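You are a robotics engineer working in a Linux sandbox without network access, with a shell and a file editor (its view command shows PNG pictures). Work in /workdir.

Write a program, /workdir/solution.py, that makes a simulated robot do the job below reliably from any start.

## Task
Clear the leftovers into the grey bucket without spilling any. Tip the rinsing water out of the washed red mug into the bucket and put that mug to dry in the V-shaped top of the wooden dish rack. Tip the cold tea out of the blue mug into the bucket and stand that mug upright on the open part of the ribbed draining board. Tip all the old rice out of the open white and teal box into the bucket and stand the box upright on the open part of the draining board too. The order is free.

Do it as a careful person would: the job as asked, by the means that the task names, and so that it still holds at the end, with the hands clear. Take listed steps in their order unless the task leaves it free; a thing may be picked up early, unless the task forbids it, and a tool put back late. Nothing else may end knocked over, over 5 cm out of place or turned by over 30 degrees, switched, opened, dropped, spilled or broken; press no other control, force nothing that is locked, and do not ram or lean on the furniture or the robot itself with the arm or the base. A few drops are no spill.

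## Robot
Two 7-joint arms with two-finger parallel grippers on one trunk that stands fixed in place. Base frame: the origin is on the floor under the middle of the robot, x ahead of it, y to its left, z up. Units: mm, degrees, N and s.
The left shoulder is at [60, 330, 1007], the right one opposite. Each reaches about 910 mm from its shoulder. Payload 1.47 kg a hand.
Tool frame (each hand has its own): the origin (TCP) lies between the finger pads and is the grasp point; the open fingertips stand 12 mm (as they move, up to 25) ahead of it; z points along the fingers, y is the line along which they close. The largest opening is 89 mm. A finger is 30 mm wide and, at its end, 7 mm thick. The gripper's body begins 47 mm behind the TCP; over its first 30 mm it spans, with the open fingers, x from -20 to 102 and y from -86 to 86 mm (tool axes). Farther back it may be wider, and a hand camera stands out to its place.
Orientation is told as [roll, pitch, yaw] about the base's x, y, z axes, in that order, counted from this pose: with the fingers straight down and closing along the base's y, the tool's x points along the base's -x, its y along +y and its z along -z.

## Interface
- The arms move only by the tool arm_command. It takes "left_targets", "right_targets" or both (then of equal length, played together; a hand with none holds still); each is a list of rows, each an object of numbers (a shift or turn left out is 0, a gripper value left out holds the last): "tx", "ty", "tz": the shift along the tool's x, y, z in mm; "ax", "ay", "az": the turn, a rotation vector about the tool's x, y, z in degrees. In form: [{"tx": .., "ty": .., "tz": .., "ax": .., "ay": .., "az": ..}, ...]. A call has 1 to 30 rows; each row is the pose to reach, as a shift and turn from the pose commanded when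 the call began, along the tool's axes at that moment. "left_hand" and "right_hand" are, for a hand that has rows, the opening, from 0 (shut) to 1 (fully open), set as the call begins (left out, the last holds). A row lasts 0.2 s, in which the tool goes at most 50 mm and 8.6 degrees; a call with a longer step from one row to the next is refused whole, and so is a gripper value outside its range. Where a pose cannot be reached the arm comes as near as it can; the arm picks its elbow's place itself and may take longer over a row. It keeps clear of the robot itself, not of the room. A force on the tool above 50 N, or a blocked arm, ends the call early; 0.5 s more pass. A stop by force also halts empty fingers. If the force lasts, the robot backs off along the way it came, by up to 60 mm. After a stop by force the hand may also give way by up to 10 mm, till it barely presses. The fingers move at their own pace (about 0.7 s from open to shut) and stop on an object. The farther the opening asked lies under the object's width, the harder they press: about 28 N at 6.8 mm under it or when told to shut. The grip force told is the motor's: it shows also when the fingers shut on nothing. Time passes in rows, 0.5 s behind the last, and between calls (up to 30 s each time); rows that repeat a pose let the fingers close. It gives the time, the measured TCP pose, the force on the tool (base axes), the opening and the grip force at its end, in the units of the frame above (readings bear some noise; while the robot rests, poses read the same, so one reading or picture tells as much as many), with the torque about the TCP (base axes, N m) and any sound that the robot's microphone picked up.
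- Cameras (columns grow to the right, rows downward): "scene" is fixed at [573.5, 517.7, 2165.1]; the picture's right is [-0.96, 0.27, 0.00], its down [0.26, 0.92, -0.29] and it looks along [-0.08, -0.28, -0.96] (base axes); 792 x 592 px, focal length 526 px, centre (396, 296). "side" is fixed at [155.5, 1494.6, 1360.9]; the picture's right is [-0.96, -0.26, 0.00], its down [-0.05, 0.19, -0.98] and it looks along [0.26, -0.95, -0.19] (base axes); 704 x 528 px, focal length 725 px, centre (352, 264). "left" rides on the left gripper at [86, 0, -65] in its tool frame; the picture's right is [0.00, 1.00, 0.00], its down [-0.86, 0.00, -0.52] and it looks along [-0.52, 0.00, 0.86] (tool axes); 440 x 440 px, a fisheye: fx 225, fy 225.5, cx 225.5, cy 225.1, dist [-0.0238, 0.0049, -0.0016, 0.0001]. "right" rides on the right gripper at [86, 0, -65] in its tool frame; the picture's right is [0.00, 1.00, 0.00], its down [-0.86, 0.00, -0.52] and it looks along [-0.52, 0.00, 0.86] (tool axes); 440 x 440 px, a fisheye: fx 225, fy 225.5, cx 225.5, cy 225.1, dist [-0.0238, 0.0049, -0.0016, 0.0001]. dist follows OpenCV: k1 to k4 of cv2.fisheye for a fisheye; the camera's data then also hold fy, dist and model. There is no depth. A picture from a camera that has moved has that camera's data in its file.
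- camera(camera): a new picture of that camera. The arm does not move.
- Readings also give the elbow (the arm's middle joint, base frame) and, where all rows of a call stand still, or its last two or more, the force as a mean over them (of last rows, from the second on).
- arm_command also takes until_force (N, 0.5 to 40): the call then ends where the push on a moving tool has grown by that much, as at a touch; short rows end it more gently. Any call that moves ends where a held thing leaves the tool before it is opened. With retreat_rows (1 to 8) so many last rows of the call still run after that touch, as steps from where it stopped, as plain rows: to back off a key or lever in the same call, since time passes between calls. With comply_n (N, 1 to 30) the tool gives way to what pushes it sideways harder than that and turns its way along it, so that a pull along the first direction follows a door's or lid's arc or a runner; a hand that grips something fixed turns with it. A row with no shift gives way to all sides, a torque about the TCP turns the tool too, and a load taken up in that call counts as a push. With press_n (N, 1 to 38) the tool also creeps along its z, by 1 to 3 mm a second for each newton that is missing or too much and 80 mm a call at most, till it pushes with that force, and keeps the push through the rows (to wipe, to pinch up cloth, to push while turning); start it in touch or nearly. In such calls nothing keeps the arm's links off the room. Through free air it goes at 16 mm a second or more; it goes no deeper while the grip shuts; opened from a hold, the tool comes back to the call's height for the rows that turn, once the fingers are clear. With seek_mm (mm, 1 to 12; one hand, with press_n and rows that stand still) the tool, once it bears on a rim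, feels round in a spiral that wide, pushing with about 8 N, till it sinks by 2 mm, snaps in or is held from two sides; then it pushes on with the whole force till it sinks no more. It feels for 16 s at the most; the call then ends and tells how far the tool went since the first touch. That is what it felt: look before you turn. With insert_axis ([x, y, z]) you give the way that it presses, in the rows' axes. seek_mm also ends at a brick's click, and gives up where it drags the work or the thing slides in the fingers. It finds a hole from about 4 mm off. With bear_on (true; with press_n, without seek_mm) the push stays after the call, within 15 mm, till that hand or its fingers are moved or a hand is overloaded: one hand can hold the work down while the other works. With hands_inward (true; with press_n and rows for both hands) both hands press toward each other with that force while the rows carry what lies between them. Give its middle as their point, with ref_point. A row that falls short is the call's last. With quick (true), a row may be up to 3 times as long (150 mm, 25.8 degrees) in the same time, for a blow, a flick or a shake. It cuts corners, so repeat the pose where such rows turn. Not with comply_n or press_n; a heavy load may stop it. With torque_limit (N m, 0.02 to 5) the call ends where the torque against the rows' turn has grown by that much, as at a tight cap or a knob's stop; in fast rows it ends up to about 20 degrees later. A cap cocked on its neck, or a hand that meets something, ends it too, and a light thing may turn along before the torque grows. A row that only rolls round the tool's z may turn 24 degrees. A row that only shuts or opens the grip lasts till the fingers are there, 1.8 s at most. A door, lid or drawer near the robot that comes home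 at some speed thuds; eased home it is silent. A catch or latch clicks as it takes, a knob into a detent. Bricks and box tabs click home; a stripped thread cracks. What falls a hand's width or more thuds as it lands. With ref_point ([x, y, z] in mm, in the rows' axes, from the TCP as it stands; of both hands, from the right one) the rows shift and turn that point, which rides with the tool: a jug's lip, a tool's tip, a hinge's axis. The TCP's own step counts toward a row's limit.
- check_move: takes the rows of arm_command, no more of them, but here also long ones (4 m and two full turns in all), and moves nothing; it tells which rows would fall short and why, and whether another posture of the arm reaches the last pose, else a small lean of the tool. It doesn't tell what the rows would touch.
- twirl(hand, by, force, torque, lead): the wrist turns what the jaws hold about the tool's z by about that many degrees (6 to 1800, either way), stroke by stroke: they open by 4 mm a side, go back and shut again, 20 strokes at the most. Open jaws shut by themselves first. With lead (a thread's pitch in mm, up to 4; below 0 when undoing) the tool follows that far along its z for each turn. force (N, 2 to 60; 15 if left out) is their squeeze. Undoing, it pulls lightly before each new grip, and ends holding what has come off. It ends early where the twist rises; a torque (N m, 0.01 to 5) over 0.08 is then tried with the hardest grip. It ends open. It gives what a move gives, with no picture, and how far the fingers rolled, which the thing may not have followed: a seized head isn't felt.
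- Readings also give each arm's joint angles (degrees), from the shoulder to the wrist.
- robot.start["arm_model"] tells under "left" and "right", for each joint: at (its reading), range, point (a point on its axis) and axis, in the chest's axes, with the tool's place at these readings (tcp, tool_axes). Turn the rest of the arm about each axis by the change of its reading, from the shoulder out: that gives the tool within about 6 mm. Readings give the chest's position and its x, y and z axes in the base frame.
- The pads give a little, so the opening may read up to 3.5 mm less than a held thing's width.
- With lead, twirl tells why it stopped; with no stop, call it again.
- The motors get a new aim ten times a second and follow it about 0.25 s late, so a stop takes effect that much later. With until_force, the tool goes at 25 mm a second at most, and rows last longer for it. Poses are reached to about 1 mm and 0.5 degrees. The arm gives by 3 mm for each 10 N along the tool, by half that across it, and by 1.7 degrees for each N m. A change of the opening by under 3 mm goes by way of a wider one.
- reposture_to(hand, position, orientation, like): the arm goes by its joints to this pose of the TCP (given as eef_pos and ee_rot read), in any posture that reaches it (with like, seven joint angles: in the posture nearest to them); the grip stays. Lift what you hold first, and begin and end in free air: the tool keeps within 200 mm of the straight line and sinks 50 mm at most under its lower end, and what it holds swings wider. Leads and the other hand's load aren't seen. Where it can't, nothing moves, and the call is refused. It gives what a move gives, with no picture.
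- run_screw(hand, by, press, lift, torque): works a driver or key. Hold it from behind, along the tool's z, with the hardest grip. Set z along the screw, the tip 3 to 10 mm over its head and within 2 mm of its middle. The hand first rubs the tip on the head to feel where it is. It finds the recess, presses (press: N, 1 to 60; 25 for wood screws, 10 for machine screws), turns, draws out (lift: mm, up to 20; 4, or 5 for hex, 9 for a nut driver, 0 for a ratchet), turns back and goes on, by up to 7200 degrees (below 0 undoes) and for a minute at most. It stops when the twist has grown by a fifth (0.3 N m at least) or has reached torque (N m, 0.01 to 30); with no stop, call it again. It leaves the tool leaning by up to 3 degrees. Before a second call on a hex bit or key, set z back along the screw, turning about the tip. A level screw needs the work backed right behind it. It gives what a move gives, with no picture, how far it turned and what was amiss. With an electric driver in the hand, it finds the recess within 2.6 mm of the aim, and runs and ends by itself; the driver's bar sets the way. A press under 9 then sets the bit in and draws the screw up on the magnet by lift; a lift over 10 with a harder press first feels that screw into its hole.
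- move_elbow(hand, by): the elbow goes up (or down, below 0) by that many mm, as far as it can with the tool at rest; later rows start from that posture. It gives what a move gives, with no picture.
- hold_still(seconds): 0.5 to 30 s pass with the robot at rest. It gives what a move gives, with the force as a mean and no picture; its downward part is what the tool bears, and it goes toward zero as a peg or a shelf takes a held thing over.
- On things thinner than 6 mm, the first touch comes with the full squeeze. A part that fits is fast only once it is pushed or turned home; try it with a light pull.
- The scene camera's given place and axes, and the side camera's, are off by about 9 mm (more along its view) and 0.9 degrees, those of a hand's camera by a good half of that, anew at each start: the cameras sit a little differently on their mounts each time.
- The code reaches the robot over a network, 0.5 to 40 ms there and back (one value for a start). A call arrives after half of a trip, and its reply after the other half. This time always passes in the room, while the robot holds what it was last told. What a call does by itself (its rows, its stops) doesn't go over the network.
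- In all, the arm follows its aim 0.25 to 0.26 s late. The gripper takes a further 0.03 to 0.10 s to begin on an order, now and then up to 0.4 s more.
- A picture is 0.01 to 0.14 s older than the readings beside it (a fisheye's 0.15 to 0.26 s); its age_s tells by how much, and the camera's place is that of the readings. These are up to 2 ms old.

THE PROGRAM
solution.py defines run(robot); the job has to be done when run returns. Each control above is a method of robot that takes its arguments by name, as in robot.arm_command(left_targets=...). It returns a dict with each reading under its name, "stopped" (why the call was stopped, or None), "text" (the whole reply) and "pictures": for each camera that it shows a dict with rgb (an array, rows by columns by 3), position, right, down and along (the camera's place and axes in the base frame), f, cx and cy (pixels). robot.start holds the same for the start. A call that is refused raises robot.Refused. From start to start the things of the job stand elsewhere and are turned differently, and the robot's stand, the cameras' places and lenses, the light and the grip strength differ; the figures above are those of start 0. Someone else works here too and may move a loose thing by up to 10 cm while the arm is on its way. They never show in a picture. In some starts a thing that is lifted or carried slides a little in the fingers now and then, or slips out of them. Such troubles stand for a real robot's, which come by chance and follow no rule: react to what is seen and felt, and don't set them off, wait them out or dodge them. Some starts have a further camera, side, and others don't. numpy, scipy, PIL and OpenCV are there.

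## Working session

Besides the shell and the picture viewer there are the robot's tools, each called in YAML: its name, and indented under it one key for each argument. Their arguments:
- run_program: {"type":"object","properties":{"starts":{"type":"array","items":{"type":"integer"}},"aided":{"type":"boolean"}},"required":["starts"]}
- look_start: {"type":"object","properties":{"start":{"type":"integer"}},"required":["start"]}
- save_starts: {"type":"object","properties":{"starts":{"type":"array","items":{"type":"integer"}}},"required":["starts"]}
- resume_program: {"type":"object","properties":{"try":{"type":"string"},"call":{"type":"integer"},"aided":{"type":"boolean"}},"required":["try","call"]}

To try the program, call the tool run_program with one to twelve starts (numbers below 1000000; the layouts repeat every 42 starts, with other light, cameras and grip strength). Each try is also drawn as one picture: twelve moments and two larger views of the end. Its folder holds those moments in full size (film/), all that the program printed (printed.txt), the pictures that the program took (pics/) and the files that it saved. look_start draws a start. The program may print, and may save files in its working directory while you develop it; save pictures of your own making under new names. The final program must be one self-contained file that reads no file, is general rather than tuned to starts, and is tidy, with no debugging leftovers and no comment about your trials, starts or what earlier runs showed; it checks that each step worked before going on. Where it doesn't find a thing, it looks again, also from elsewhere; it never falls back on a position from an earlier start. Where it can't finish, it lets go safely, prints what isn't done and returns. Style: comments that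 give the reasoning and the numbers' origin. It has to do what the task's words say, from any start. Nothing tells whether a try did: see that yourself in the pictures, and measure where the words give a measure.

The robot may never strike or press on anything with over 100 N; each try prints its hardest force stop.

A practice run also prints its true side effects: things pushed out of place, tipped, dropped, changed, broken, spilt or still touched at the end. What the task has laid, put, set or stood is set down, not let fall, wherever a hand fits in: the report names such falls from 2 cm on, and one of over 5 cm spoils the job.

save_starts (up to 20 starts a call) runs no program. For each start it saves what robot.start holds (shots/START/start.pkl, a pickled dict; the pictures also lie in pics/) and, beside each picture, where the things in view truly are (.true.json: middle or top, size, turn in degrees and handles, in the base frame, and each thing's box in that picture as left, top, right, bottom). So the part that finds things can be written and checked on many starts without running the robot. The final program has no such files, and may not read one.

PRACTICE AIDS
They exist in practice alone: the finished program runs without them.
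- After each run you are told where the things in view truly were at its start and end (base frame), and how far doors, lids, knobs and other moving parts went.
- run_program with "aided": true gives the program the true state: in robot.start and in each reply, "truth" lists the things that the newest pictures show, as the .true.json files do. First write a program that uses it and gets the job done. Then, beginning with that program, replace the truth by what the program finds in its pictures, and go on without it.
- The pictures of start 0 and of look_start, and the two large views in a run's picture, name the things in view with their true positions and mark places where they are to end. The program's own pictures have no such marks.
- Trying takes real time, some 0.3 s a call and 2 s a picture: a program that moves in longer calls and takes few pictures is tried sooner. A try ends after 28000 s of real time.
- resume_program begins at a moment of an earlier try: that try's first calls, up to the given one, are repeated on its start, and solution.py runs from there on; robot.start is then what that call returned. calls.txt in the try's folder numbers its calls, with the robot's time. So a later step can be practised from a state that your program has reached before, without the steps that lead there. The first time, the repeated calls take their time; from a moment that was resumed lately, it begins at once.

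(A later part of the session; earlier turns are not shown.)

```bash
cd /workdir; cat src/c_plan.py
```

```text
# --------------------------------------------------------------------------------------
# Planning: many candidate motions are played through at once, and the roomiest is taken
# --------------------------------------------------------------------------------------

STANDOFF = 95.0       # the hand looks from this far back along the fingers before it takes
LEAST_GAP = 4.0       # mm that every ball keeps from the room; 40 and more count as ample
CARRY_Z = BUCKET_RIM_Z + 40     # the foot of a carried thing clears the bucket and the mugs
BEAM = 400            # candidates kept from one step of a plan to the next


class Candidates:
    """Motions being planned. Each has its waypoints, the first and the latest posture, its
    worst margin so far (0 to 1), a cost, and a hold: lean and roll of the hand, how far the
    TCP is short of the thing's axis, its height over the thing's foot, and the thing's
    heading counted from the hand's."""

    def __init__(self, q, pose, hold):
        self.first, self.q, self.path, self.hold = q, q, pose[:, None], hold
        self.margin, self.cost = np.ones(len(q)), np.zeros(len(q))
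        self.label = np.arange(len(q))

    def __len__(self):
        return len(self.q)

    def __getitem__(self, index):
        part = copy.copy(self)
        part.__dict__ = {key: value[index].copy() for key, value in self.__dict__.items()}
        return part

    @property
    def pose(self):
        return self.path[:, -1].copy()

    @property
    def merit(self):
        return self.margin - self.cost

    def best(self, count=1, each=None):
        """The best ones; with each, at most so many of one label, to stay varied."""
        order = np.argsort(-self.merit, kind="stable")
        if each and len(order):
            labels = self.label[order]
            order = order[np.tril(labels[:, None] == labels).sum(1) <= each]
        return self[order[:count]]

    def branch(self, options):
        """Every candidate with every option; the options come back column by column."""
        return (self[np.repeat(np.arange(len(self)), len(options))],
                np.tile(options, (len(self), 1)).T)


@dataclass
class Plan:
    """The chosen motion: the posture it begins in, the hold, and each stage's waypoints."""
    posture: np.ndarray
    hold: np.ndarray
    merit: float
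    stages: dict


def holding_pose(foot, heading, hold):
    """Pose of the hand when the held thing stands upright on foot."""
    point = foot - level(heading) * hold[:, 2:3] + Z * hold[:, 3:4]
    return np.column_stack([point, heading, hold[:, 0], hold[:, 1]])


def in_hand(points, hold):
    """A held thing's points in the tool frame."""
    pose = holding_pose(np.zeros(3), np.zeros(len(hold)), hold)
    return (points @ turn(Z, hold[:, 4]).transpose(0, 2, 1) - pose[:, None, :3]) @ tool_axes(pose)


def backed_off(pose, distance):
    pose = pose.copy()
    pose[..., :3] -= distance * tool_axes(pose)[..., 2]
    return pose


def raised(pose, distance):
    pose = pose.copy()
    pose[..., 2] += distance
    return pose


def carried_along(path, old, new):
    """Waypoints that were planned for something at one place, for it at another."""
    return np.column_stack([new.outward(old.inward(path[:, :3])), path[:, 3] + wrap(new.yaw - old.yaw), path[:, 4:]])


def leg_turn(start, end):
    """An upper bound of the angle through which the tool turns on a leg."""
    heading, lean, roll = np.moveaxis(end[..., 3:] - start[..., 3:], -1, 0)
    return np.hypot(np.abs(heading) + np.abs(roll), lean)


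def ball_gaps(a, radii_a, b, radii_b):
    square = (a * a).sum(-1)[..., None] + (b * b).sum(-1)[..., None, :] - 2 * a @ np.swapaxes(b, -1, -2)
    return (np.sqrt(np.abs(square)) - radii_a[:, None] - radii_b).min((1, 2))


def pouring_holds(thing):
    """Holds that leave the mouth free, and their costs. The gripper's body begins 47 mm
    behind the TCP, which limits how deep a thing can be taken at each lean. A mug's handle
    has to pass between the fingers; for the rack it points at the hand, so that it ends on
    top, and the fingers stay short of the axis, so that the mug meets the V before they do."""
    if not thing.is_mug:
        lean, roll, twist = mesh([62, 70, 78], [0, 180], [0, 180]).T
        short, height = np.full_like(lean, 30), BOX_HEIGHT - 31 - (lean - 62) / 2
        return np.column_stack([lean, roll, short, height, twist]), roll / 600
    twists = np.arange(140, 221, 10)
    if not thing.to_rack:
        twists = np.r_[twists[::2], np.arange(-45, 46, 15)]
    holds = mesh([46], [0, 180], [7 if thing.to_rack else 4], [MUG_HEIGHT - 19], twists)
    return holds, (wrap(2 * holds[:, 4]) / 170) ** 2 + holds[:, 1] / 900


def moving_holds(thing):
    """Holds from above, which need little room but would be in the way of a stream. A mug
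    with no room for a finger on one side is pinched by its wall on another."""
    if thing.is_mug:
        twists = np.r_[np.arange(-40, 41, 20), np.arange(140, 221, 20)]
        holds = np.vstack([mesh([0, 20, 36], [0], [0], [MUG_HEIGHT - 22], twists),
                           mesh([0], [-90, 90], [MUG_RADIUS - 2], [MUG_HEIGHT - 20], np.arange(-120, 121, 30))])
    else:
        holds = np.vstack([mesh([0, 10], [0], [-24, 0, 24], [BOX_HEIGHT - 34], [0, 180]),
                           mesh([20, 40], [0, 180], [36], [BOX_HEIGHT - 32], [0, 180])])
    return holds, np.where(pinches(holds), 0.5, (wrap(2 * holds[:, 4]) / 200) ** 2 + holds[:, 1] / 900)


def pinches(hold):
    return np.abs(hold[..., 1]) == 90


class Planner:
    """Plans for one arm, while the other one stands still. Plans made before a grasp need
    some margin, so that they can still be adapted once the thing is in the hand."""

    def __init__(self, arm, room, other_balls, least_margin):
        self.arm, self.room, self.other, self.least_margin = arm, room, other_balls, least_margin

    def gaps(self, q, load=None, skip=(), low=False):
        """Least distance of arm, hand and load (points in the tool frame) from the room and
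        the robot. With low, the load and the fingers may touch what they are set on, and the
        load may go straight up or down however near its neighbours stand."""
        centres, radii, tcp, tool = self.arm.balls(q)
        free = len(radii) - FINGER_BALLS if low else None
        if load is not None:
            centres = np.concatenate([centres, load @ tool.transpose(0, 2, 1) + tcp[:, None]], 1)
            radii = np.r_[radii, np.full(load.shape[1], -14.0 if low else 3.0)]

        def part(begin, end=None):
            return centres[:, begin:end], radii[begin:end]
        (moving, size), (high, high_size) = part(SHOULDER), part(SHOULDER, free)
        found = [(self.room.distance(moving, skip) - size).min(1),
                 (self.room.counter_distance(high) - high_size).min(1),
                 # The robot keeps clear of itself by leaving the path, so it gets a wider berth.
                 ball_gaps(*part(WRIST), *part(0, UPPER_ARM + 1)) - 15,
                 ball_gaps(*part(len(LINK_BALLS) + 1), *part(UPPER_ARM, WRIST)) - 15,
                 ball_gaps(moving, size, *self.other) - 35]
        if "rack" in skip:
            # Inside the V there is never much room; a few mm have to count as enough.
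            found.append(3 * (self.room.rack_distance(high) - high_size).min(1) + LEAST_GAP)
        return np.min(found, 0)

    def rate(self, ways, pose, rounds, load=None, skip=(), low=False):
        """Moves every candidate to its pose and tells which of them are still sound."""
        q, miss, freedom = self.arm.solve(ways.q, pose, rounds)
        limit = np.minimum(q - self.arm.low, self.arm.high - q).min(1)
        gap = self.gaps(q, load, skip, low)
        # Near a joint's stop or a singular posture the arm swings its elbow unforeseeably.
        margin = np.min([(gap - LEAST_GAP) / 36, (limit - 3) / 21, (freedom - 0.06) / 0.13], 0)
        ways.q, ways.margin = q, np.minimum(ways.margin, margin)
        return (margin > self.least_margin) & (miss < 3)

    def advance(self, ways, to, thing=None, skip=(), low=False):
        """Adds a straight leg to the candidates and drops those that cannot go it."""
        if not len(ways):
            return ways
        ways = ways[:]
        load = None if thing is None else in_hand(thing.points, ways.hold)
        skip = (*skip, thing.name) if thing else skip
        start = ways.pose
        ways.path = np.concatenate([ways.path, to[:, None]], 1)
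        steps = np.ceil(np.maximum(np.linalg.norm(to[:, :3] - start[:, :3], axis=1) / 35,
                                   leg_turn(start, to) / 14)).clip(1)
        alive = np.ones(len(ways), bool)
        for step in range(1, int(steps.max()) + 1):
            on = np.flatnonzero(alive & (steps >= step))
            if not len(on):
                break
            part = ways[on]
            pose = start[on] + (to[on] - start[on]) * (step / steps[on, None])
            alive[on] = self.rate(part, pose, 2, None if load is None else load[on], skip, low)
            ways.cost[on] += np.abs(part.q - ways.q[on]).max(1) / 2500
            ways.q[on], ways.margin[on] = part.q, part.margin
        return ways[alive]

    def bearing(self, points):
        reach = points - self.arm.shoulder
        return np.degrees(np.arctan2(reach[..., 1], reach[..., 0]))

    def hand_gaps(self, pose, skip=()):
        """A quick test of the hand alone, before any posture is sought."""
        centres = HAND_BALLS[:, :3] @ tool_axes(pose).transpose(0, 2, 1) + pose[:, None, :3]
        return (self.room.distance(centres, skip) - HAND_BALLS[:, 3]).min(1)

    def postures(self, pose, hold, skip=()):
        """Candidates that begin at these poses, with the elbow up and to either side."""
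        seeds = mesh([-60, -30, 0, 30, 60], [-120, 0, 120])
        index = np.repeat(np.flatnonzero(self.hand_gaps(pose, skip) > LEAST_GAP), len(seeds))
        swivel, wrist = np.tile(seeds, (len(index) // len(seeds), 1)).T
        ways = Candidates(np.zeros((len(index), 7)), pose[index], hold[index])
        if not len(ways):
            return ways
        pose, ones, sense = ways.pose, np.ones(len(index)), self.arm.axes[0, 2]
        bearing = self.bearing(backed_off(pose, 250)[:, :3])
        q = np.column_stack([sense * (bearing + swivel), 5 * ones, -sense * swivel, 95 * ones,
                             0 * ones, 75 - pose[:, 4], wrist])
        ways.q, miss, _ = self.arm.solve(q, pose, 14)
        ways.label = index
        ways = ways[miss < 3]
        # Seeds that have led to one posture count once.
        ways = ways[np.unique(np.column_stack([ways.label, np.round(ways.q[:, [0, 4, 6]] / 20)]),
                              axis=0, return_index=True)[1]]
        if len(ways):
            ways = ways[self.rate(ways, ways.pose, 1, skip=skip)]
        ways.first = ways.q
        return ways

    def route(self, start, goal):
        """Postures that lead the empty hand from start to goal, or None. Two via postures are
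        improved by trial, trading the way's length against coming within 50 mm of anything."""
        rng = np.random.default_rng(0)
        best = np.linspace(start, goal, 4)
        share = np.linspace(0, 1, 11)[1:, None]
        at_ends = self.gaps(best[[0, 3]])
        for spread in (0, 30, 25, 18, 10, 6):
            ways = np.tile(best, (100 if spread else 1, 1, 1))
            ways[1:, 1:3] += spread * rng.normal(size=(len(ways) - 1, 2, 7))
            ways[1:, 1:3] = np.clip(ways[1:, 1:3], self.arm.low + 10, self.arm.high - 10)
            ways[1:, 1:3, 3] = np.clip(ways[1:, 1:3, 3], 45, 160)
            legs = np.diff(ways, axis=1)
            gap = self.gaps((ways[:, :3, None] + share * legs[:, :, None]).reshape(-1, 7)).reshape(-1, 3, 10)
            length = np.linalg.norm(legs * (1, 1, 1, 1, 0.6, 0.6, 0.4), axis=2)
            cost = (length * (1 + (np.maximum(50 - gap, 0) ** 2).mean(2) / 80)).sum(1)
            cost += 100 * np.maximum(12 - gap.min((1, 2)), 0)
            best, least = ways[cost.argmin()], gap[cost.argmin()].min()
            if spread == 0 and least > min(35, at_ends.min() - 2):
                return best[3:]
        return best[1:] if least > min(12, at_ends.min()) - 2 else None

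    # The stages of a job. Each takes candidates as the stage before has left them.

    def take(self, thing, ways):
        """From the standoff along the fingers to the thing."""
        return self.advance(ways, backed_off(ways.pose, -STANDOFF), skip=(thing.name,)).best(2 * BEAM, each=4)

    def lift(self, thing, ways):
        pose = ways.pose
        pose[:, 2] = CARRY_Z + ways.hold[:, 3]
        return self.advance(ways, pose, thing, low=True).best(BEAM, each=3)

    def to_bucket(self, thing, ways):
        bucket = self.room.bucket.point
        ways, (veer,) = ways.branch(mesh([-50, -25, 0, 25, 50]))
        heading = ways.pose[:, 3] + wrap(self.bearing(bucket) + veer - ways.pose[:, 3])
        foot = bucket + Z * (CARRY_Z - COUNTER_Z) - level(heading) * 15
        return self.advance(ways, holding_pose(foot, heading, ways.hold), thing).best(BEAM, each=4)

    def tip(self, thing, ways):
        """A roll of the hand while it comes nearly level. The hand stays above the mouth and
        the lip is on its far side, so nothing runs over it."""
        ways, (side, lean) = ways.branch(mesh([-1, 1], [72, 84]))
        grip = ways.hold[:, 0]
        lean = np.maximum(lean, thing.tilt + 1 - grip)
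        roll = np.degrees(np.arccos(np.clip(
            (cosd(thing.tilt) - cosd(grip) * cosd(lean)) / (sind(grip) * sind(lean)), -1, 1)))
        return self.swing(thing, ways, lean, ways.pose[:, 5] + side * roll).best(BEAM // 2, each=3)

    def right(self, thing, ways):
        """Back upright, the short way."""
        roll = ways.pose[:, 5]
        return self.swing(thing, ways, ways.hold[:, 0], roll + wrap(ways.hold[:, 1] - roll))

    def swing(self, thing, ways, lean, roll):
        """Turns the hand in four legs. The mouth stays over the bucket's middle, a little to
        the side that the stream leaves, and nothing comes within 35 mm of the rim's height."""
        ways.aim = np.column_stack([lean, roll])
        for legs_left in (4, 3, 2, 1):
            pose = ways.pose
            pose[:, 4:] += (ways.aim - pose[:, 4:]) / legs_left
            axes = tool_axes(pose).transpose(0, 2, 1)
            foot, mouth = np.moveaxis(in_hand(np.array([0 * Z, thing.height * Z]), ways.hold) @ axes, 1, 0)
            lowest = np.minimum((in_hand(thing.points, ways.hold) @ axes)[..., 2].min(1),
                                ((HAND_BALLS[:, :3] @ axes)[..., 2] - HAND_BALLS[:, 3]).min(1))
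            pose[:, :3] = self.room.bucket.point - mouth - 30 * (mouth - foot) / thing.height
            pose[:, 2] = BUCKET_RIM_Z + 35 - lowest
            ways = self.advance(ways, pose, thing)
        return ways

    def free_spots(self, thing, middle, half, step):
        """Feet and headings with the thing inside a rectangle of the sink's frame and clear of
        all else, and costs for coming near the border or a neighbour."""
        spots = mesh(*(np.arange(-(h // step), h // step + 1) * step + m for m, h in zip(middle, half)),
                     [0], np.arange(-180, 180, 15))
        body = spots[:, None, :3] + thing.points @ turn(Z, spots[:, 3]).transpose(0, 2, 1)
        inside = (half - np.abs(body[:, thing.points[:, 2] == 0, :2] - middle)).min((1, 2))
        spots, body, inside = spots[inside > 4], body[inside > 4], inside[inside > 4]
        gap = self.room.distance(self.room.sink.outward(body), (thing.name,)).min(1)
        costs = np.maximum(22 - inside, 0) / 70 + np.maximum(45 - gap, 0) / 70
        spots, costs = spots[gap > 12], costs[gap > 12]
        return self.room.sink.outward(spots[:, :3]), spots[:, 3] + self.room.sink.yaw, costs

    def to_spots(self, thing, ways, feet, yaws, costs):
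        """Level to over one of the spots. Hands that point away from the shoulder reach best,
        so a spread of those is tried."""
        ways, (spot,) = ways.best(30, each=1).branch(mesh(np.arange(len(feet))))
        spot = spot.astype(int)
        heading = ways.pose[:, 3] + wrap(yaws[spot] - ways.hold[:, 4] - ways.pose[:, 3])
        ways.cost += costs[spot]
        ways.down = holding_pose(feet[spot], heading, ways.hold)
        rank = (np.abs(wrap(heading - self.bearing(feet[spot]))) / 200 - ways.merit
                + 0.3 * np.random.default_rng(0).random(len(spot)))
        ways = ways[np.argsort(rank)[:8 * BEAM]]
        if len(ways):
            ways = ways[np.minimum(self.hand_gaps(ways.down, (thing.name,)), self.hand_gaps(
                backed_off(ways.down, STANDOFF), (thing.name,))) > 2 * LEAST_GAP][:BEAM]
        above = ways.down.copy()
        above[:, 2] = ways.pose[:, 2]
        return self.advance(ways, above, thing)

    def to_board(self, thing, ways):
        """The first of two things goes to the far corner, to leave room for the second."""
        feet, yaws, costs = self.free_spots(thing, BOARD_MIDDLE, BOARD_HALF, 16)
        if any(not (other.done or other.to_rack or other is thing) for other in self.room.things):
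            costs += 0.5 - (self.room.sink.inward(feet)[:, :2] - BOARD_MIDDLE) @ (0.9, -0.4) / 130
        return self.to_spots(thing, ways, feet, yaws, costs)

    def to_rack(self, thing, ways):
        """The mug is laid along the V, handle up and mouth toward the robot."""
        rack = self.room.rack
        ways, (along, front) = ways.best(60, each=2).branch(mesh([-105, -75, -45, -15], [0, 90]))
        lean, roll, short, height, _ = ways.hold.T
        now = ways.pose
        seat = np.column_stack([along - (height - MUG_HEIGHT / 2), np.full(len(ways), SEAT[0]), SEAT[1] + short])
        ways.down = np.column_stack([rack.outward(seat), now[:, 3] + wrap(rack.yaw - now[:, 3]), 90 - lean,
                                     now[:, 5] + wrap(roll + 180 - now[:, 5])])
        ways.cost += np.maximum(-75 - along, 0) / 300
        # Up first, as the near wing is higher than the bucket, and perhaps round the tap's front.
        up = now.copy()
        up[:, :2] += (ways.down[:, :2] - now[:, :2]) * 0.3 - level(rack.yaw)[:2] * front[:, None]
        up[:, 2] = ways.down[:, 2] + 135
        up[:, 4] = (now[:, 4] + ways.down[:, 4]) / 2
        ways = self.advance(ways, up, thing)
        return self.advance(ways, raised(ways.down, 135), thing)

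    def stand(self, thing, ways, skip=()):
        """Down, and back along the fingers."""
        ways = self.advance(ways, ways.down, thing, skip, low=True)
        return self.advance(ways, backed_off(ways.pose, STANDOFF), None, (*skip, thing.name), low=True)

    def lay(self, thing, ways):
        return self.stand(thing, ways, ("rack",))

    def hoist(self, thing, ways):
        """Just off the worktop, or over the neighbours."""
        ways, (rise,) = ways.branch(mesh([40, CARRY_Z - COUNTER_Z]))
        ways.cost += rise / 1000
        return self.advance(ways, raised(ways.pose, rise), thing, low=True)

    def shift(self, thing, ways):
        """To one of the places that a regrasp has been planned for, turning either way."""
        ways, (x, y, yaw, cost) = ways.best(40, each=2).branch(thing.better_places)
        ways.cost += cost
        heading = ways.pose[:, 3] + wrap(yaw - ways.hold[:, 4] - ways.pose[:, 3])
        ways.down = holding_pose(np.column_stack([x, y, np.full_like(x, COUNTER_Z)]), heading, ways.hold)
        ways, (extra,) = ways.branch(mesh([-360, 0, 360]))
        ways.down[:, 3] += extra
        ways = ways[np.abs(ways.down[:, 3] - ways.pose[:, 3]) < 230]
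        above = ways.down.copy()
        above[:, 2] = ways.pose[:, 2]
        return self.advance(ways, above, thing)

    def play(self, thing, ways, stages):
        """The candidates that get through the stages, and where each stage ends in their paths."""
        ends = [0]
        for stage in stages:
            if len(ways):
                ways = getattr(self, stage)(thing, ways)
            ends.append(ways.path.shape[1] - 1)
        return ways, ends

    def choose(self, thing, ways, stages):
        ways, ends = self.play(thing, ways, stages)
        if not len(ways):
            return None
        best = ways.best()
        return Plan(best.first[0], best.hold[0], best.merit[0],
                    {stage: best.path[0, a:b + 1] for stage, a, b in zip(stages, ends, ends[1:])})

    def standoffs(self, thing, feet, yaws, holds, costs):
        grasp = holding_pose(feet, wrap(yaws - holds[:, 4]), holds)
        ways = self.postures(backed_off(grasp, STANDOFF), holds, (thing.name,))
        ways.cost = costs[ways.label]
        return ways

    def from_place(self, thing, holds, costs, stages, near):
        """A plan for the thing where it stands, if possible from a posture like near."""
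        ways = self.standoffs(thing, thing.place.point, thing.place.yaw, holds, costs)
        ways.cost += np.minimum(np.abs(ways.q - near).max(1), 60) / 400
        return self.choose(thing, ways, stages)

    def direct(self, thing, near):
        """All that is left to do with the thing, in one hold."""
        return self.from_place(thing, *pouring_holds(thing), thing.stages, near)

    def regrasp(self, thing, near):
        """Sets the thing down turned and shifted, so that it can then be done in one hold."""
        feet, yaws, costs = self.free_spots(thing, *thing.home, 40)
        holds, _ = pouring_holds(thing)
        holds = holds[wrap(2 * holds[:, 4]) == 0]
        spot, hold = mesh(np.arange(len(feet)), np.arange(len(holds))).astype(int).T
        veer = np.abs(wrap(yaws[spot] - holds[hold, 4] - self.bearing(feet[spot])))
        costs = costs[spot] + np.linalg.norm(feet[spot] - thing.place.point, axis=1) / 1000
        keep = np.argsort(costs + veer / 100 + 0.4 * np.random.default_rng(0).random(len(spot)))[:250]
        spot = spot[keep]
        ways = self.standoffs(thing, feet[spot], yaws[spot], holds[hold[keep]], costs[keep])
        ways = self.play(thing, ways, thing.stages)[0].best(15, each=1)
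        if not len(ways):
            return None
        spot = spot[ways.label]
        thing.better_places = np.column_stack([feet[spot, :2], yaws[spot], 1 - ways.merit])
        return self.from_place(thing, *moving_holds(thing), ("take", "hoist", "shift", "stand"), near)

    def viewpoint(self, target, near, avoid):
        """A posture in which the camera has the target a little above the picture's middle,
        and is not where it has looked from before (avoid); None if there is none."""
        heading, lean, distance = mesh(self.bearing(target) + np.arange(-60, 61, 20), [15, 35, 55], [260, 340]).T
        pose = np.column_stack([np.zeros((len(lean), 3)), heading, lean, 0 * lean])
        axes = tool_axes(pose)
        eye = target - distance[:, None] * (axes @ (-sind(15), 0, cosd(15)))
        pose[:, :3] = eye - axes @ CAMERA_PLACE
        ways = self.postures(pose, np.zeros((len(pose), 5)))
        ways.cost = np.abs(ways.q - near).max(1) / 300
        for place in avoid:
            ways.cost += np.maximum(1.5 - np.linalg.norm(eye[ways.label] - place, axis=1) / 120, 0)
        return ways.best().q[0] if len(ways) else None
```

```bash
cd /workdir; cat src/d_see.py
```

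```text
# --------------------------------------------------------------------------------------
# Seeing: shapes of known size are moved about until they match the hand cameras' pictures
# --------------------------------------------------------------------------------------

COLOURS = ("red", "blue", "teal", "wood", "pale", "dark")


def soft(value, middle, width):
    """Goes from 0 to 1 as the value passes the middle."""
    return 0.5 + 0.5 * np.tanh((value - middle) / width)


def colour_maps(rgb):
    """How much each pixel is of each of the COLOURS. Ratios of the channels do not change
    with the light, and the cast is taken from the palest pixels, which are the white sink
    and the white gripper."""
    light = np.log(cv2.GaussianBlur(rgb.astype(np.float32), (0, 0), 0.7) + 8)
    warm, cool, value = light[..., 0] - light[..., 1], light[..., 2] - light[..., 1], light.mean(-1)
    white = np.percentile(value, 93)
    pale = (value > white - 0.5) & (np.hypot(warm, cool) < 0.2)
    if pale.any():
        warm, cool = warm - np.median(warm[pale]), cool - np.median(cool[pale])
    grey = 1 - soft(np.hypot(warm, cool), 0.2, 0.06)
    return np.dstack([
        soft(warm + 0.9 * cool, 0.15, 0.08) * soft(warm, 0.25, 0.08),
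        soft(cool, 0.1, 0.05) * soft(-warm, 0.14, 0.06),
        soft(-warm - 2.5 * np.abs(cool), 0.15, 0.1),
        soft(-cool, 0.17, 0.06) * soft(warm, 0.08, 0.04),
        grey * soft(value, white - 0.9, 0.15),
        1 - soft(value, white - 0.85, 0.15)]).astype(np.float32)


def edge_field(rgb):
    """Each pixel's edge as a complex number of length up to 1 with twice the angle of its
    gradient, so that both polarities agree and mere texture averages out."""
    smooth = cv2.GaussianBlur(np.sqrt(rgb.astype(np.float32)), (0, 0), 0.8)
    gradient = np.gradient(smooth, axis=1) + 1j * np.gradient(smooth, axis=0)
    return (gradient ** 2).sum(-1) / ((np.abs(gradient) ** 2).sum(-1) + 0.35)


class View:
    """A fisheye picture and the camera's pose, ready for matching."""
    DIRECTIONS = 16

    def __init__(self, picture, eye, axes, whole=False):
        self.picture, self.eye, self.axes = picture, eye, axes
        rgb = np.asarray(picture["rgb"])
        row, column = np.indices(rgb.shape[:2])
        row, column = row - picture["cy"], column - picture["cx"]
        # Left out are the black corners, and the gripper, which fills the lowest part.
        usable = cv2.erode((rgb.max(-1) > 5).astype(np.uint8), np.ones((3, 3))) | (np.hypot(row, column) < 215)
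        usable = usable & (np.hypot(row, column) < 240)
        if not whole:
            usable = usable & (row < 125) & ((row < 32 + 2 * np.maximum(np.abs(column) - 125, 0))
                                             | (np.abs(column) < 68))
        self.usable = usable.astype(np.float32)
        self.field = edge_field(rgb) * self.usable
        self.colours = dict(zip(COLOURS, cv2.split(colour_maps(rgb))))
        self.spread = {}

    def edges(self, radius):
        """For each direction, stacked one under the other: how strong an edge runs that way
        within so many pixels."""
        if radius not in self.spread:
            disc = cv2.getStructuringElement(cv2.MORPH_ELLIPSE, (2 * radius + 1,) * 2)
            layers = [(-self.field * np.exp(-2j * np.pi * k / self.DIRECTIONS)).real.astype(np.float32)
                      for k in range(self.DIRECTIONS)]
            self.spread[radius] = np.vstack([cv2.blur(cv2.dilate(cv2.GaussianBlur(layer, (0, 0), 0.8), disc),
                                                      (radius | 1,) * 2) for layer in layers])
        return self.spread[radius]

    def project(self, points):
        """Pixels as complex numbers, by OpenCV's fisheye model."""
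        x, y, z = np.moveaxis(((points - self.eye) @ self.axes).astype(np.float32), -1, 0)
        off = np.hypot(x, y) + 1e-6
        angle = np.minimum(np.arctan2(off, z), 1.6)
        k = np.asarray(self.picture["dist"], np.float32)
        square = angle * angle
        scale = angle * (1 + square * (k[0] + square * (k[1] + square * (k[2] + square * k[3])))) / off
        return (x * scale * self.picture["f"] + self.picture["cx"]
                + 1j * (y * scale * self.picture["fy"] + self.picture["cy"]))

    def without(self, points):
        """The same picture, blind to what lies in the outline of these points."""
        pixels = self.project(points)
        hull = cv2.convexHull(np.column_stack([pixels.real, pixels.imag]).round().astype(np.int32))
        rest = copy.copy(self)
        rest.usable = cv2.erode(cv2.fillConvexPoly(self.usable.copy(), hull, 0), np.ones((3, 3)))
        return rest

    @staticmethod
    def sample(image, pixels):
        return cv2.remap(image, pixels.real.astype(np.float32), pixels.imag.astype(np.float32), cv2.INTER_LINEAR)

    def match(self, shape, axes, origins, slack):
        """For a batch of poses of the shape: the sum of its probes' agreements and how many of
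        them are in view, both weighted. Edges may be off by slack mm."""
        distance = np.linalg.norm(self.eye - origins - axes @ shape[0].points.mean(0), axis=1)
        radius = min((0, 1, 2, 3, 5, 8), key=lambda r: abs(r - slack * self.picture["f"] / np.median(distance)))
        eyes = rotate(axes.transpose(0, 2, 1), self.eye - origins)
        total, seen = np.zeros(len(axes)), np.zeros(len(axes))
        for probes in shape:
            points = probes.points @ axes.transpose(0, 2, 1) + origins[:, None]
            pixels = self.project(points)
            weight = self.sample(self.usable, pixels) * probes.weight / len(probes.points)
            sight = eyes[:, None] - probes.points
            sight /= np.linalg.norm(sight, axis=-1, keepdims=True)
            if probes.colour:
                agreement = probes.sign * self.sample(self.colours[probes.colour], pixels)
            else:
                along = self.project(points + probes.tangents @ axes.transpose(0, 2, 1)) - pixels
                layer = np.round(np.angle(along) / np.pi * self.DIRECTIONS) % self.DIRECTIONS
                agreement = self.sample(self.edges(radius), pixels + 1j * layer * len(self.usable))
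                # An edge that points at the camera is short in the picture, and counts less.
                length = np.sqrt(1.001 - (sight * probes.tangents).sum(-1) ** 2)
                weight, sight = weight * length, sight / length[..., None]
            if probes.normals is not None:
                facing = (sight * probes.normals).sum(-1)
                weight = weight * np.clip(1.5 - 6 * np.abs(facing) if probes.outline else 4 * facing - 0.2, 0, 1)
            total += (weight * agreement).sum(1)
            seen += weight.sum(1) * (probes.sign > 0)
        return total, seen


@dataclass
class Probes:
    """Points of a shape that should lie on an edge along their tangents, or have a colour
    (with sign -1 it counts against them). With normals they count only when seen from that side or, as
    the outline of a round wall, when the sight grazes them."""
    points: np.ndarray
    tangents: np.ndarray = None
    colour: str = None
    sign: float = 1.0
    normals: np.ndarray = None
    weight: float = 1.0
    outline: bool = False


def strokes(lines, spacing):
    """Evenly spaced points on straight lines, and their directions."""
    points, tangents = [], []
    for start, end in np.array(lines, float):
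        length = np.linalg.norm(end - start)
        count = max(round(length / spacing), 1)
        points.append(start + (np.arange(count)[:, None] + 0.5) / count * (end - start))
        tangents.append(np.tile((end - start) / length, (count, 1)))
    return np.vstack(points), np.vstack(tangents)


def circle(radius, z, count, **options):
    return Probes(ring(radius, z, count), np.cross(Z, ring(1, 0, count)), **options)


def rate_poses(shape, views, axes, origins, slack):
    """Mean agreement over the views. A little weight on no agreement keeps a barely seen
    pose from winning."""
    total, seen = np.zeros((2, len(axes)))
    for begin in range(0, len(axes), 3000):
        part = slice(begin, begin + 3000)
        for view in views:
            agreement, count = view.match(shape, axes[part], origins[part], slack)
            total[part] += agreement
            seen[part] += count
    return total / (seen + 0.2 * sum(probes.weight for probes in shape if probes.sign > 0))


def fit(shape, views, pose_of, grid, steps, count=8):
    """The parameters that match best, with their agreement, best first. The grid is searched
    with slack for its first step, then its highest peaks are climbed in ever smaller steps."""
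    steps = np.array(steps, float)
    scores = rate_poses(shape, views, *pose_of(grid), 0.5 * steps[0])
    peaks = []
    for _ in range(count):
        peaks.append(grid[scores.argmax()])
        scores[(np.abs(grid - peaks[-1]) <= 1.5 * steps).all(1)] = -np.inf
    peaks, each = np.array(peaks), np.arange(count)
    around = mesh(*[[0, -1, 1] if step else [0] for step in steps]) * steps
    for scale, slack in ((0.5, 0.3), (0.25, 0.15), (0.12, 0), (0.05, 0)):
        for _ in range(8):
            trials = peaks[:, None] + scale * around
            scores = rate_poses(shape, views, *pose_of(np.vstack(trials)), slack * steps[0]).reshape(count, -1)
            pick = scores.argmax(1)
            peaks, scores = trials[each, pick], scores[each, pick]
            if not pick.any():
                break
    order = np.argsort(-scores)
    return peaks[order], scores[order]


def upright(places):
    """Poses from rows of x, y and heading, standing on the worktop."""
    return turn(Z, places[:, 2]), np.column_stack([places[:, :2], np.full(len(places), COUNTER_Z)])


def camera_shift(pictures):
    """How far the camera sits from its nominal place, in its own axes, going by where it sees
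    the open fingers. They are black and the same in all pictures, so they stand out in the
    brightest value of each pixel. The mount's error in angle is mostly taken up too."""
    picture = dict(pictures[0], rgb=np.max([one["rgb"] for one in pictures], 0))
    outline = np.array([((-12, 44.4, 11.4), (12, 44.4, 11.4)), ((-14.5, 44.4, 8), (-14.5, 44.4, -16)),
                        ((15, 47.5, 11.1), (15, 50.5, 11.1)), ((15, 51.65, 10), (15, 51.65, 0)),
                        ((15, 52.7, -5), (15, 52.7, -20))])
    fingers = [Probes(*strokes(np.vstack([outline, outline * (1, -1, 1)]), 1.5))]
    shifts, scores = fit(fingers, [View(picture, CAMERA_PLACE, CAMERA_AXES, whole=True)],
                         lambda shifts: (np.tile(np.eye(3), (len(shifts), 1, 1)), -shifts @ CAMERA_AXES.T),
                         mesh(np.arange(-12, 13, 1.5), np.arange(-12, 13, 1.5), np.arange(-21, 22, 3)), (1.5, 1.5, 3))
    NOTE("shift", shifts[0], scores[0])
    return shifts[0] if scores[0] > 0.4 else np.zeros(3)


def wall(radius, heights, count, inside=False):
    """Points on a round wall, and their normals."""
    points = np.vstack([ring(radius, z, count) for z in heights])
    return dict(points=points, normals=points * (1, 1, 0) / (-radius if inside else radius))


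def mug_shape(colour):
    """Glazed in its colour outside, and white on the rim and inside."""
    return [Probes(**wall(MUG_RADIUS, (30, 60, 84), 12), colour=colour, weight=3),
            circle(MUG_RADIUS - 0.5, MUG_HEIGHT - 1, 28, weight=2), circle(MUG_RADIUS - 3, MUG_HEIGHT, 20),
            Probes(**wall(MUG_RADIUS, (25, 55, 80), 16), tangents=np.tile(Z, (48, 1)), outline=True, weight=5),
            Probes(**wall(MUG_RADIUS - 3, (84,), 12, inside=True), colour=colour, sign=-1),
            Probes(**wall(MUG_RADIUS - 3, (84,), 12, inside=True), colour="wood", sign=-1)]


def handle_shape(colour):
    bow = np.array([(42, 0, 77), (54, 0, 79), (66, 0, 73), (72, 0, 60), (69, 0, 45), (58, 0, 30), (42, 0, 20)])
    points, tangents = strokes(np.stack([bow[:-1], bow[1:]], 1), 4)
    sides = np.vstack([points + 6.5 * Y, points - 6.5 * Y])
    return [Probes(points, colour=colour), Probes(sides, np.vstack([tangents, tangents]), weight=0.7)]


def rectangle(length, width, z):
    corners = np.array([(1, 1, 0), (-1, 1, 0), (-1, -1, 0), (1, -1, 0)]) * (length / 2, width / 2, 0) + z * Z
    return np.stack([corners, np.roll(corners, -1, 0)], 1)


def box_shape():
    """White, with a teal band at the foot of its wide faces. The flaps lean in, so the dark
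    opening is smaller than the body."""
    def faces(along, across, heights):
        wide = mesh(along, [-1, 1], heights)
        narrow = mesh([-1, 1], across, heights)
        return dict(points=np.vstack([wide, narrow]) * (BOX_LENGTH / 2, BOX_WIDTH / 2, 1),
                    normals=np.vstack([wide * Y, narrow * X]))
    foot, along = strokes(rectangle(BOX_LENGTH, BOX_WIDTH, 1), 14)
    rim, round_rim = strokes(rectangle(*BOX_MOUTH, BOX_HEIGHT - 1), 8)
    return [Probes(rim, round_rim, normals=Z, weight=2.5), Probes(rim, round_rim, normals=np.cross(round_rim, Z)),
            Probes(foot, along, normals=np.cross(along, Z)),
            Probes(**faces([-1, 1], [-1, 1], [25, 60, 95, 125]), tangents=np.tile(Z, (32, 1)), weight=3),
            Probes(**faces([-0.8, 0, 0.8], [-0.5, 0.5], [90, 140]), colour="wood", sign=-1, weight=3),
            Probes(**faces([-0.8, 0.8], [], [10, 30, 50]), colour="teal", weight=1.5)]


def sink_shape():
    """The white sink's front and left edges, against the wooden worktop."""
    def border(inset):
        return strokes([((inset, -950, 4), (inset, -inset, 4)), ((inset, -inset, 4), (420, -inset, 4))], 18)
    left = strokes([((10, 0, 4), (330, 0, 4))], 12)
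    return [Probes(*border(0)), Probes(*left, weight=0.5), Probes(border(16)[0], colour="wood", sign=-1),
            Probes(border(-16)[0], colour="wood"), Probes(left[0] + 16 * Y, colour="wood", weight=0.5),
            Probes(left[0] - 16 * Y, colour="wood", sign=-1, weight=0.5)]


def bucket_shape():
    rim = BUCKET_RIM_Z - COUNTER_Z
    return [circle(BUCKET_RADIUS, rim, 60), circle(BUCKET_RADIUS - 6, rim, 60),
            Probes(ring(BUCKET_RADIUS - 30, rim, 24), colour="dark", weight=0.3)]


def rack_shape():
    """The outer edges of the rails, the frames at both ends, and free space round them."""
    def rails(*places):
        return strokes([((-175, y, z), (195, y, z)) for y, z in places], 14)

    def frames(x):
        return strokes([((x, -30, 168), (x, -125, 270))], 10)
    front = strokes([((-197, 110, 25), (-197, -120, 262)), ((-182, 25, 150), (-182, 130, 238))], 14)[0]
    return [Probes(*rails((190, 79), (141, 238)), weight=3), Probes(*rails((-130, 274))),
            Probes(*frames(-203), weight=0.5), Probes(*frames(-191), weight=0.5), Probes(*frames(207), weight=0.3),
            Probes(rails((180, 75), (132, 234), (-120, 262))[0], colour="wood"),
            Probes(front, colour="wood", weight=0.5),
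            Probes(rails((204, 79), (-145, 290))[0], colour="wood", sign=-1),
            Probes(np.vstack([frames(-222)[0], frames(232)[0]]), colour="wood", sign=-1, weight=0.5)]


def search(shape, views, middle, half, step, yaws=(0,), yaw_step=0):
    """The best places for a shape on the worktop, within a square and among the headings,
    with their agreements."""
    reach = np.arange(-(half // step), half // step + 1) * step
    found, scores = fit(shape, views, upright, mesh(middle[0] + reach, middle[1] + reach, yaws), (step, step, yaw_step))
    return [Place(*one) for one in found], scores


def handle_heading(colour, views, place):
    """Where the mug's colour sticks out of its body's outline, and how much of the handle shows
    there. A handle that the body hides says nothing, so the sum counts and not the mean."""
    body = place.outward(np.vstack([ring(MUG_RADIUS + 2, z, 24) for z in (0, MUG_HEIGHT)]))
    yaws = np.arange(-180, 180, 1.5)
    poses = upright(mesh([place.x], [place.y], yaws))
    glaze, sides = (sum(view.without(body).match([probes], *poses, 0)[0] for view in views) for probes in handle_shape(colour))
    pick = (glaze + sides).argmax()
    return yaws[pick], glaze[pick]


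def find_mug(thing, views, middle, half):
    """Rim and outline tell a mug, and the glaze on its wall or its handle tells which one."""
    shape, found = mug_shape(thing.colour), []
    for place, score in zip(*search(shape, views, middle, half, 7)):
        place.yaw, handle = handle_heading(thing.colour, views, place)
        glaze = handle + sum(view.match(shape[:1], np.eye(3)[None], place.point[None], 0)[0][0] for view in views)
        found.append((score + 0.1 * min(glaze, 1), place, score, glaze, handle))
    _, place, score, glaze, handle = max(found, key=lambda one: one[0])
    NOTE("find", thing.name, place, score, glaze, handle)
    if handle < 0.08:
        # A hidden handle is where it was, unless the mug has been moved.
        if thing.place is None or place.apart(thing.place) > 10:
            return None
        place.yaw = thing.place.yaw
    return place if score > 0.22 and glaze > 0.25 else None


def find_box(thing, views, middle, half):
    (place, *_), (score, *_) = search(box_shape(), views, middle, half, 10, np.arange(0, 180, 10), 10)
    NOTE("find", thing.name, place, score)
    if thing.place is not None:
        place.yaw = thing.place.yaw + wrap(2 * (place.yaw - thing.place.yaw)) / 2
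    return place if score > 0.33 else None


def find_thing(thing, views, middle, half):
    """Where the thing stands upright, or None."""
    return (find_mug if thing.is_mug else find_box)(thing, views, middle, half)


def find_sink(views):
    """Its front left corner lies before the robot's left shoulder."""
    (place, *_), (score, *_) = search(sink_shape(), views, (300, 410), 160, 12, np.arange(-8, 9, 2), 2)
    NOTE("sink", place, score)
    return place if score > 0.45 else None


def find_bucket(views, middle, half):
    (place, *_), (score, *_) = search(bucket_shape(), views, middle, half, 7)
    NOTE("bucket", place, score)
    return place if score > 0.2 else None


def find_rack(views, middle, half):
    (place, *_), (score, *_) = search(rack_shape(), views, middle, half, 10, np.arange(-30, 31, 3), 3)
    NOTE("rack", place, score)
    return place if score > 0.35 else None


def lies_in_rack(thing, views, rack):
    """Whether the mug is seen lying along the V, down in its seat."""
    def lying(seats):
        axes = turn(Z, rack.yaw + seats[:, 3]) @ turn(Y, -90.0)
        return axes, rack.outward(seats[:, :3]) - axes[..., 2] * MUG_HEIGHT / 2
    grid = mesh(np.arange(-170, 171, 8), SEAT[0] + np.arange(-8, 9, 8), SEAT[1] + np.arange(-8, 9, 8), [0])
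    seat, score, _ = fit(mug_shape(thing.colour), views, lying, grid, (8, 8, 8, 8))
    NOTE("lying", seat, score)
    return score > 0.25 and np.hypot(*(seat[1:3] - SEAT)) < 20
```

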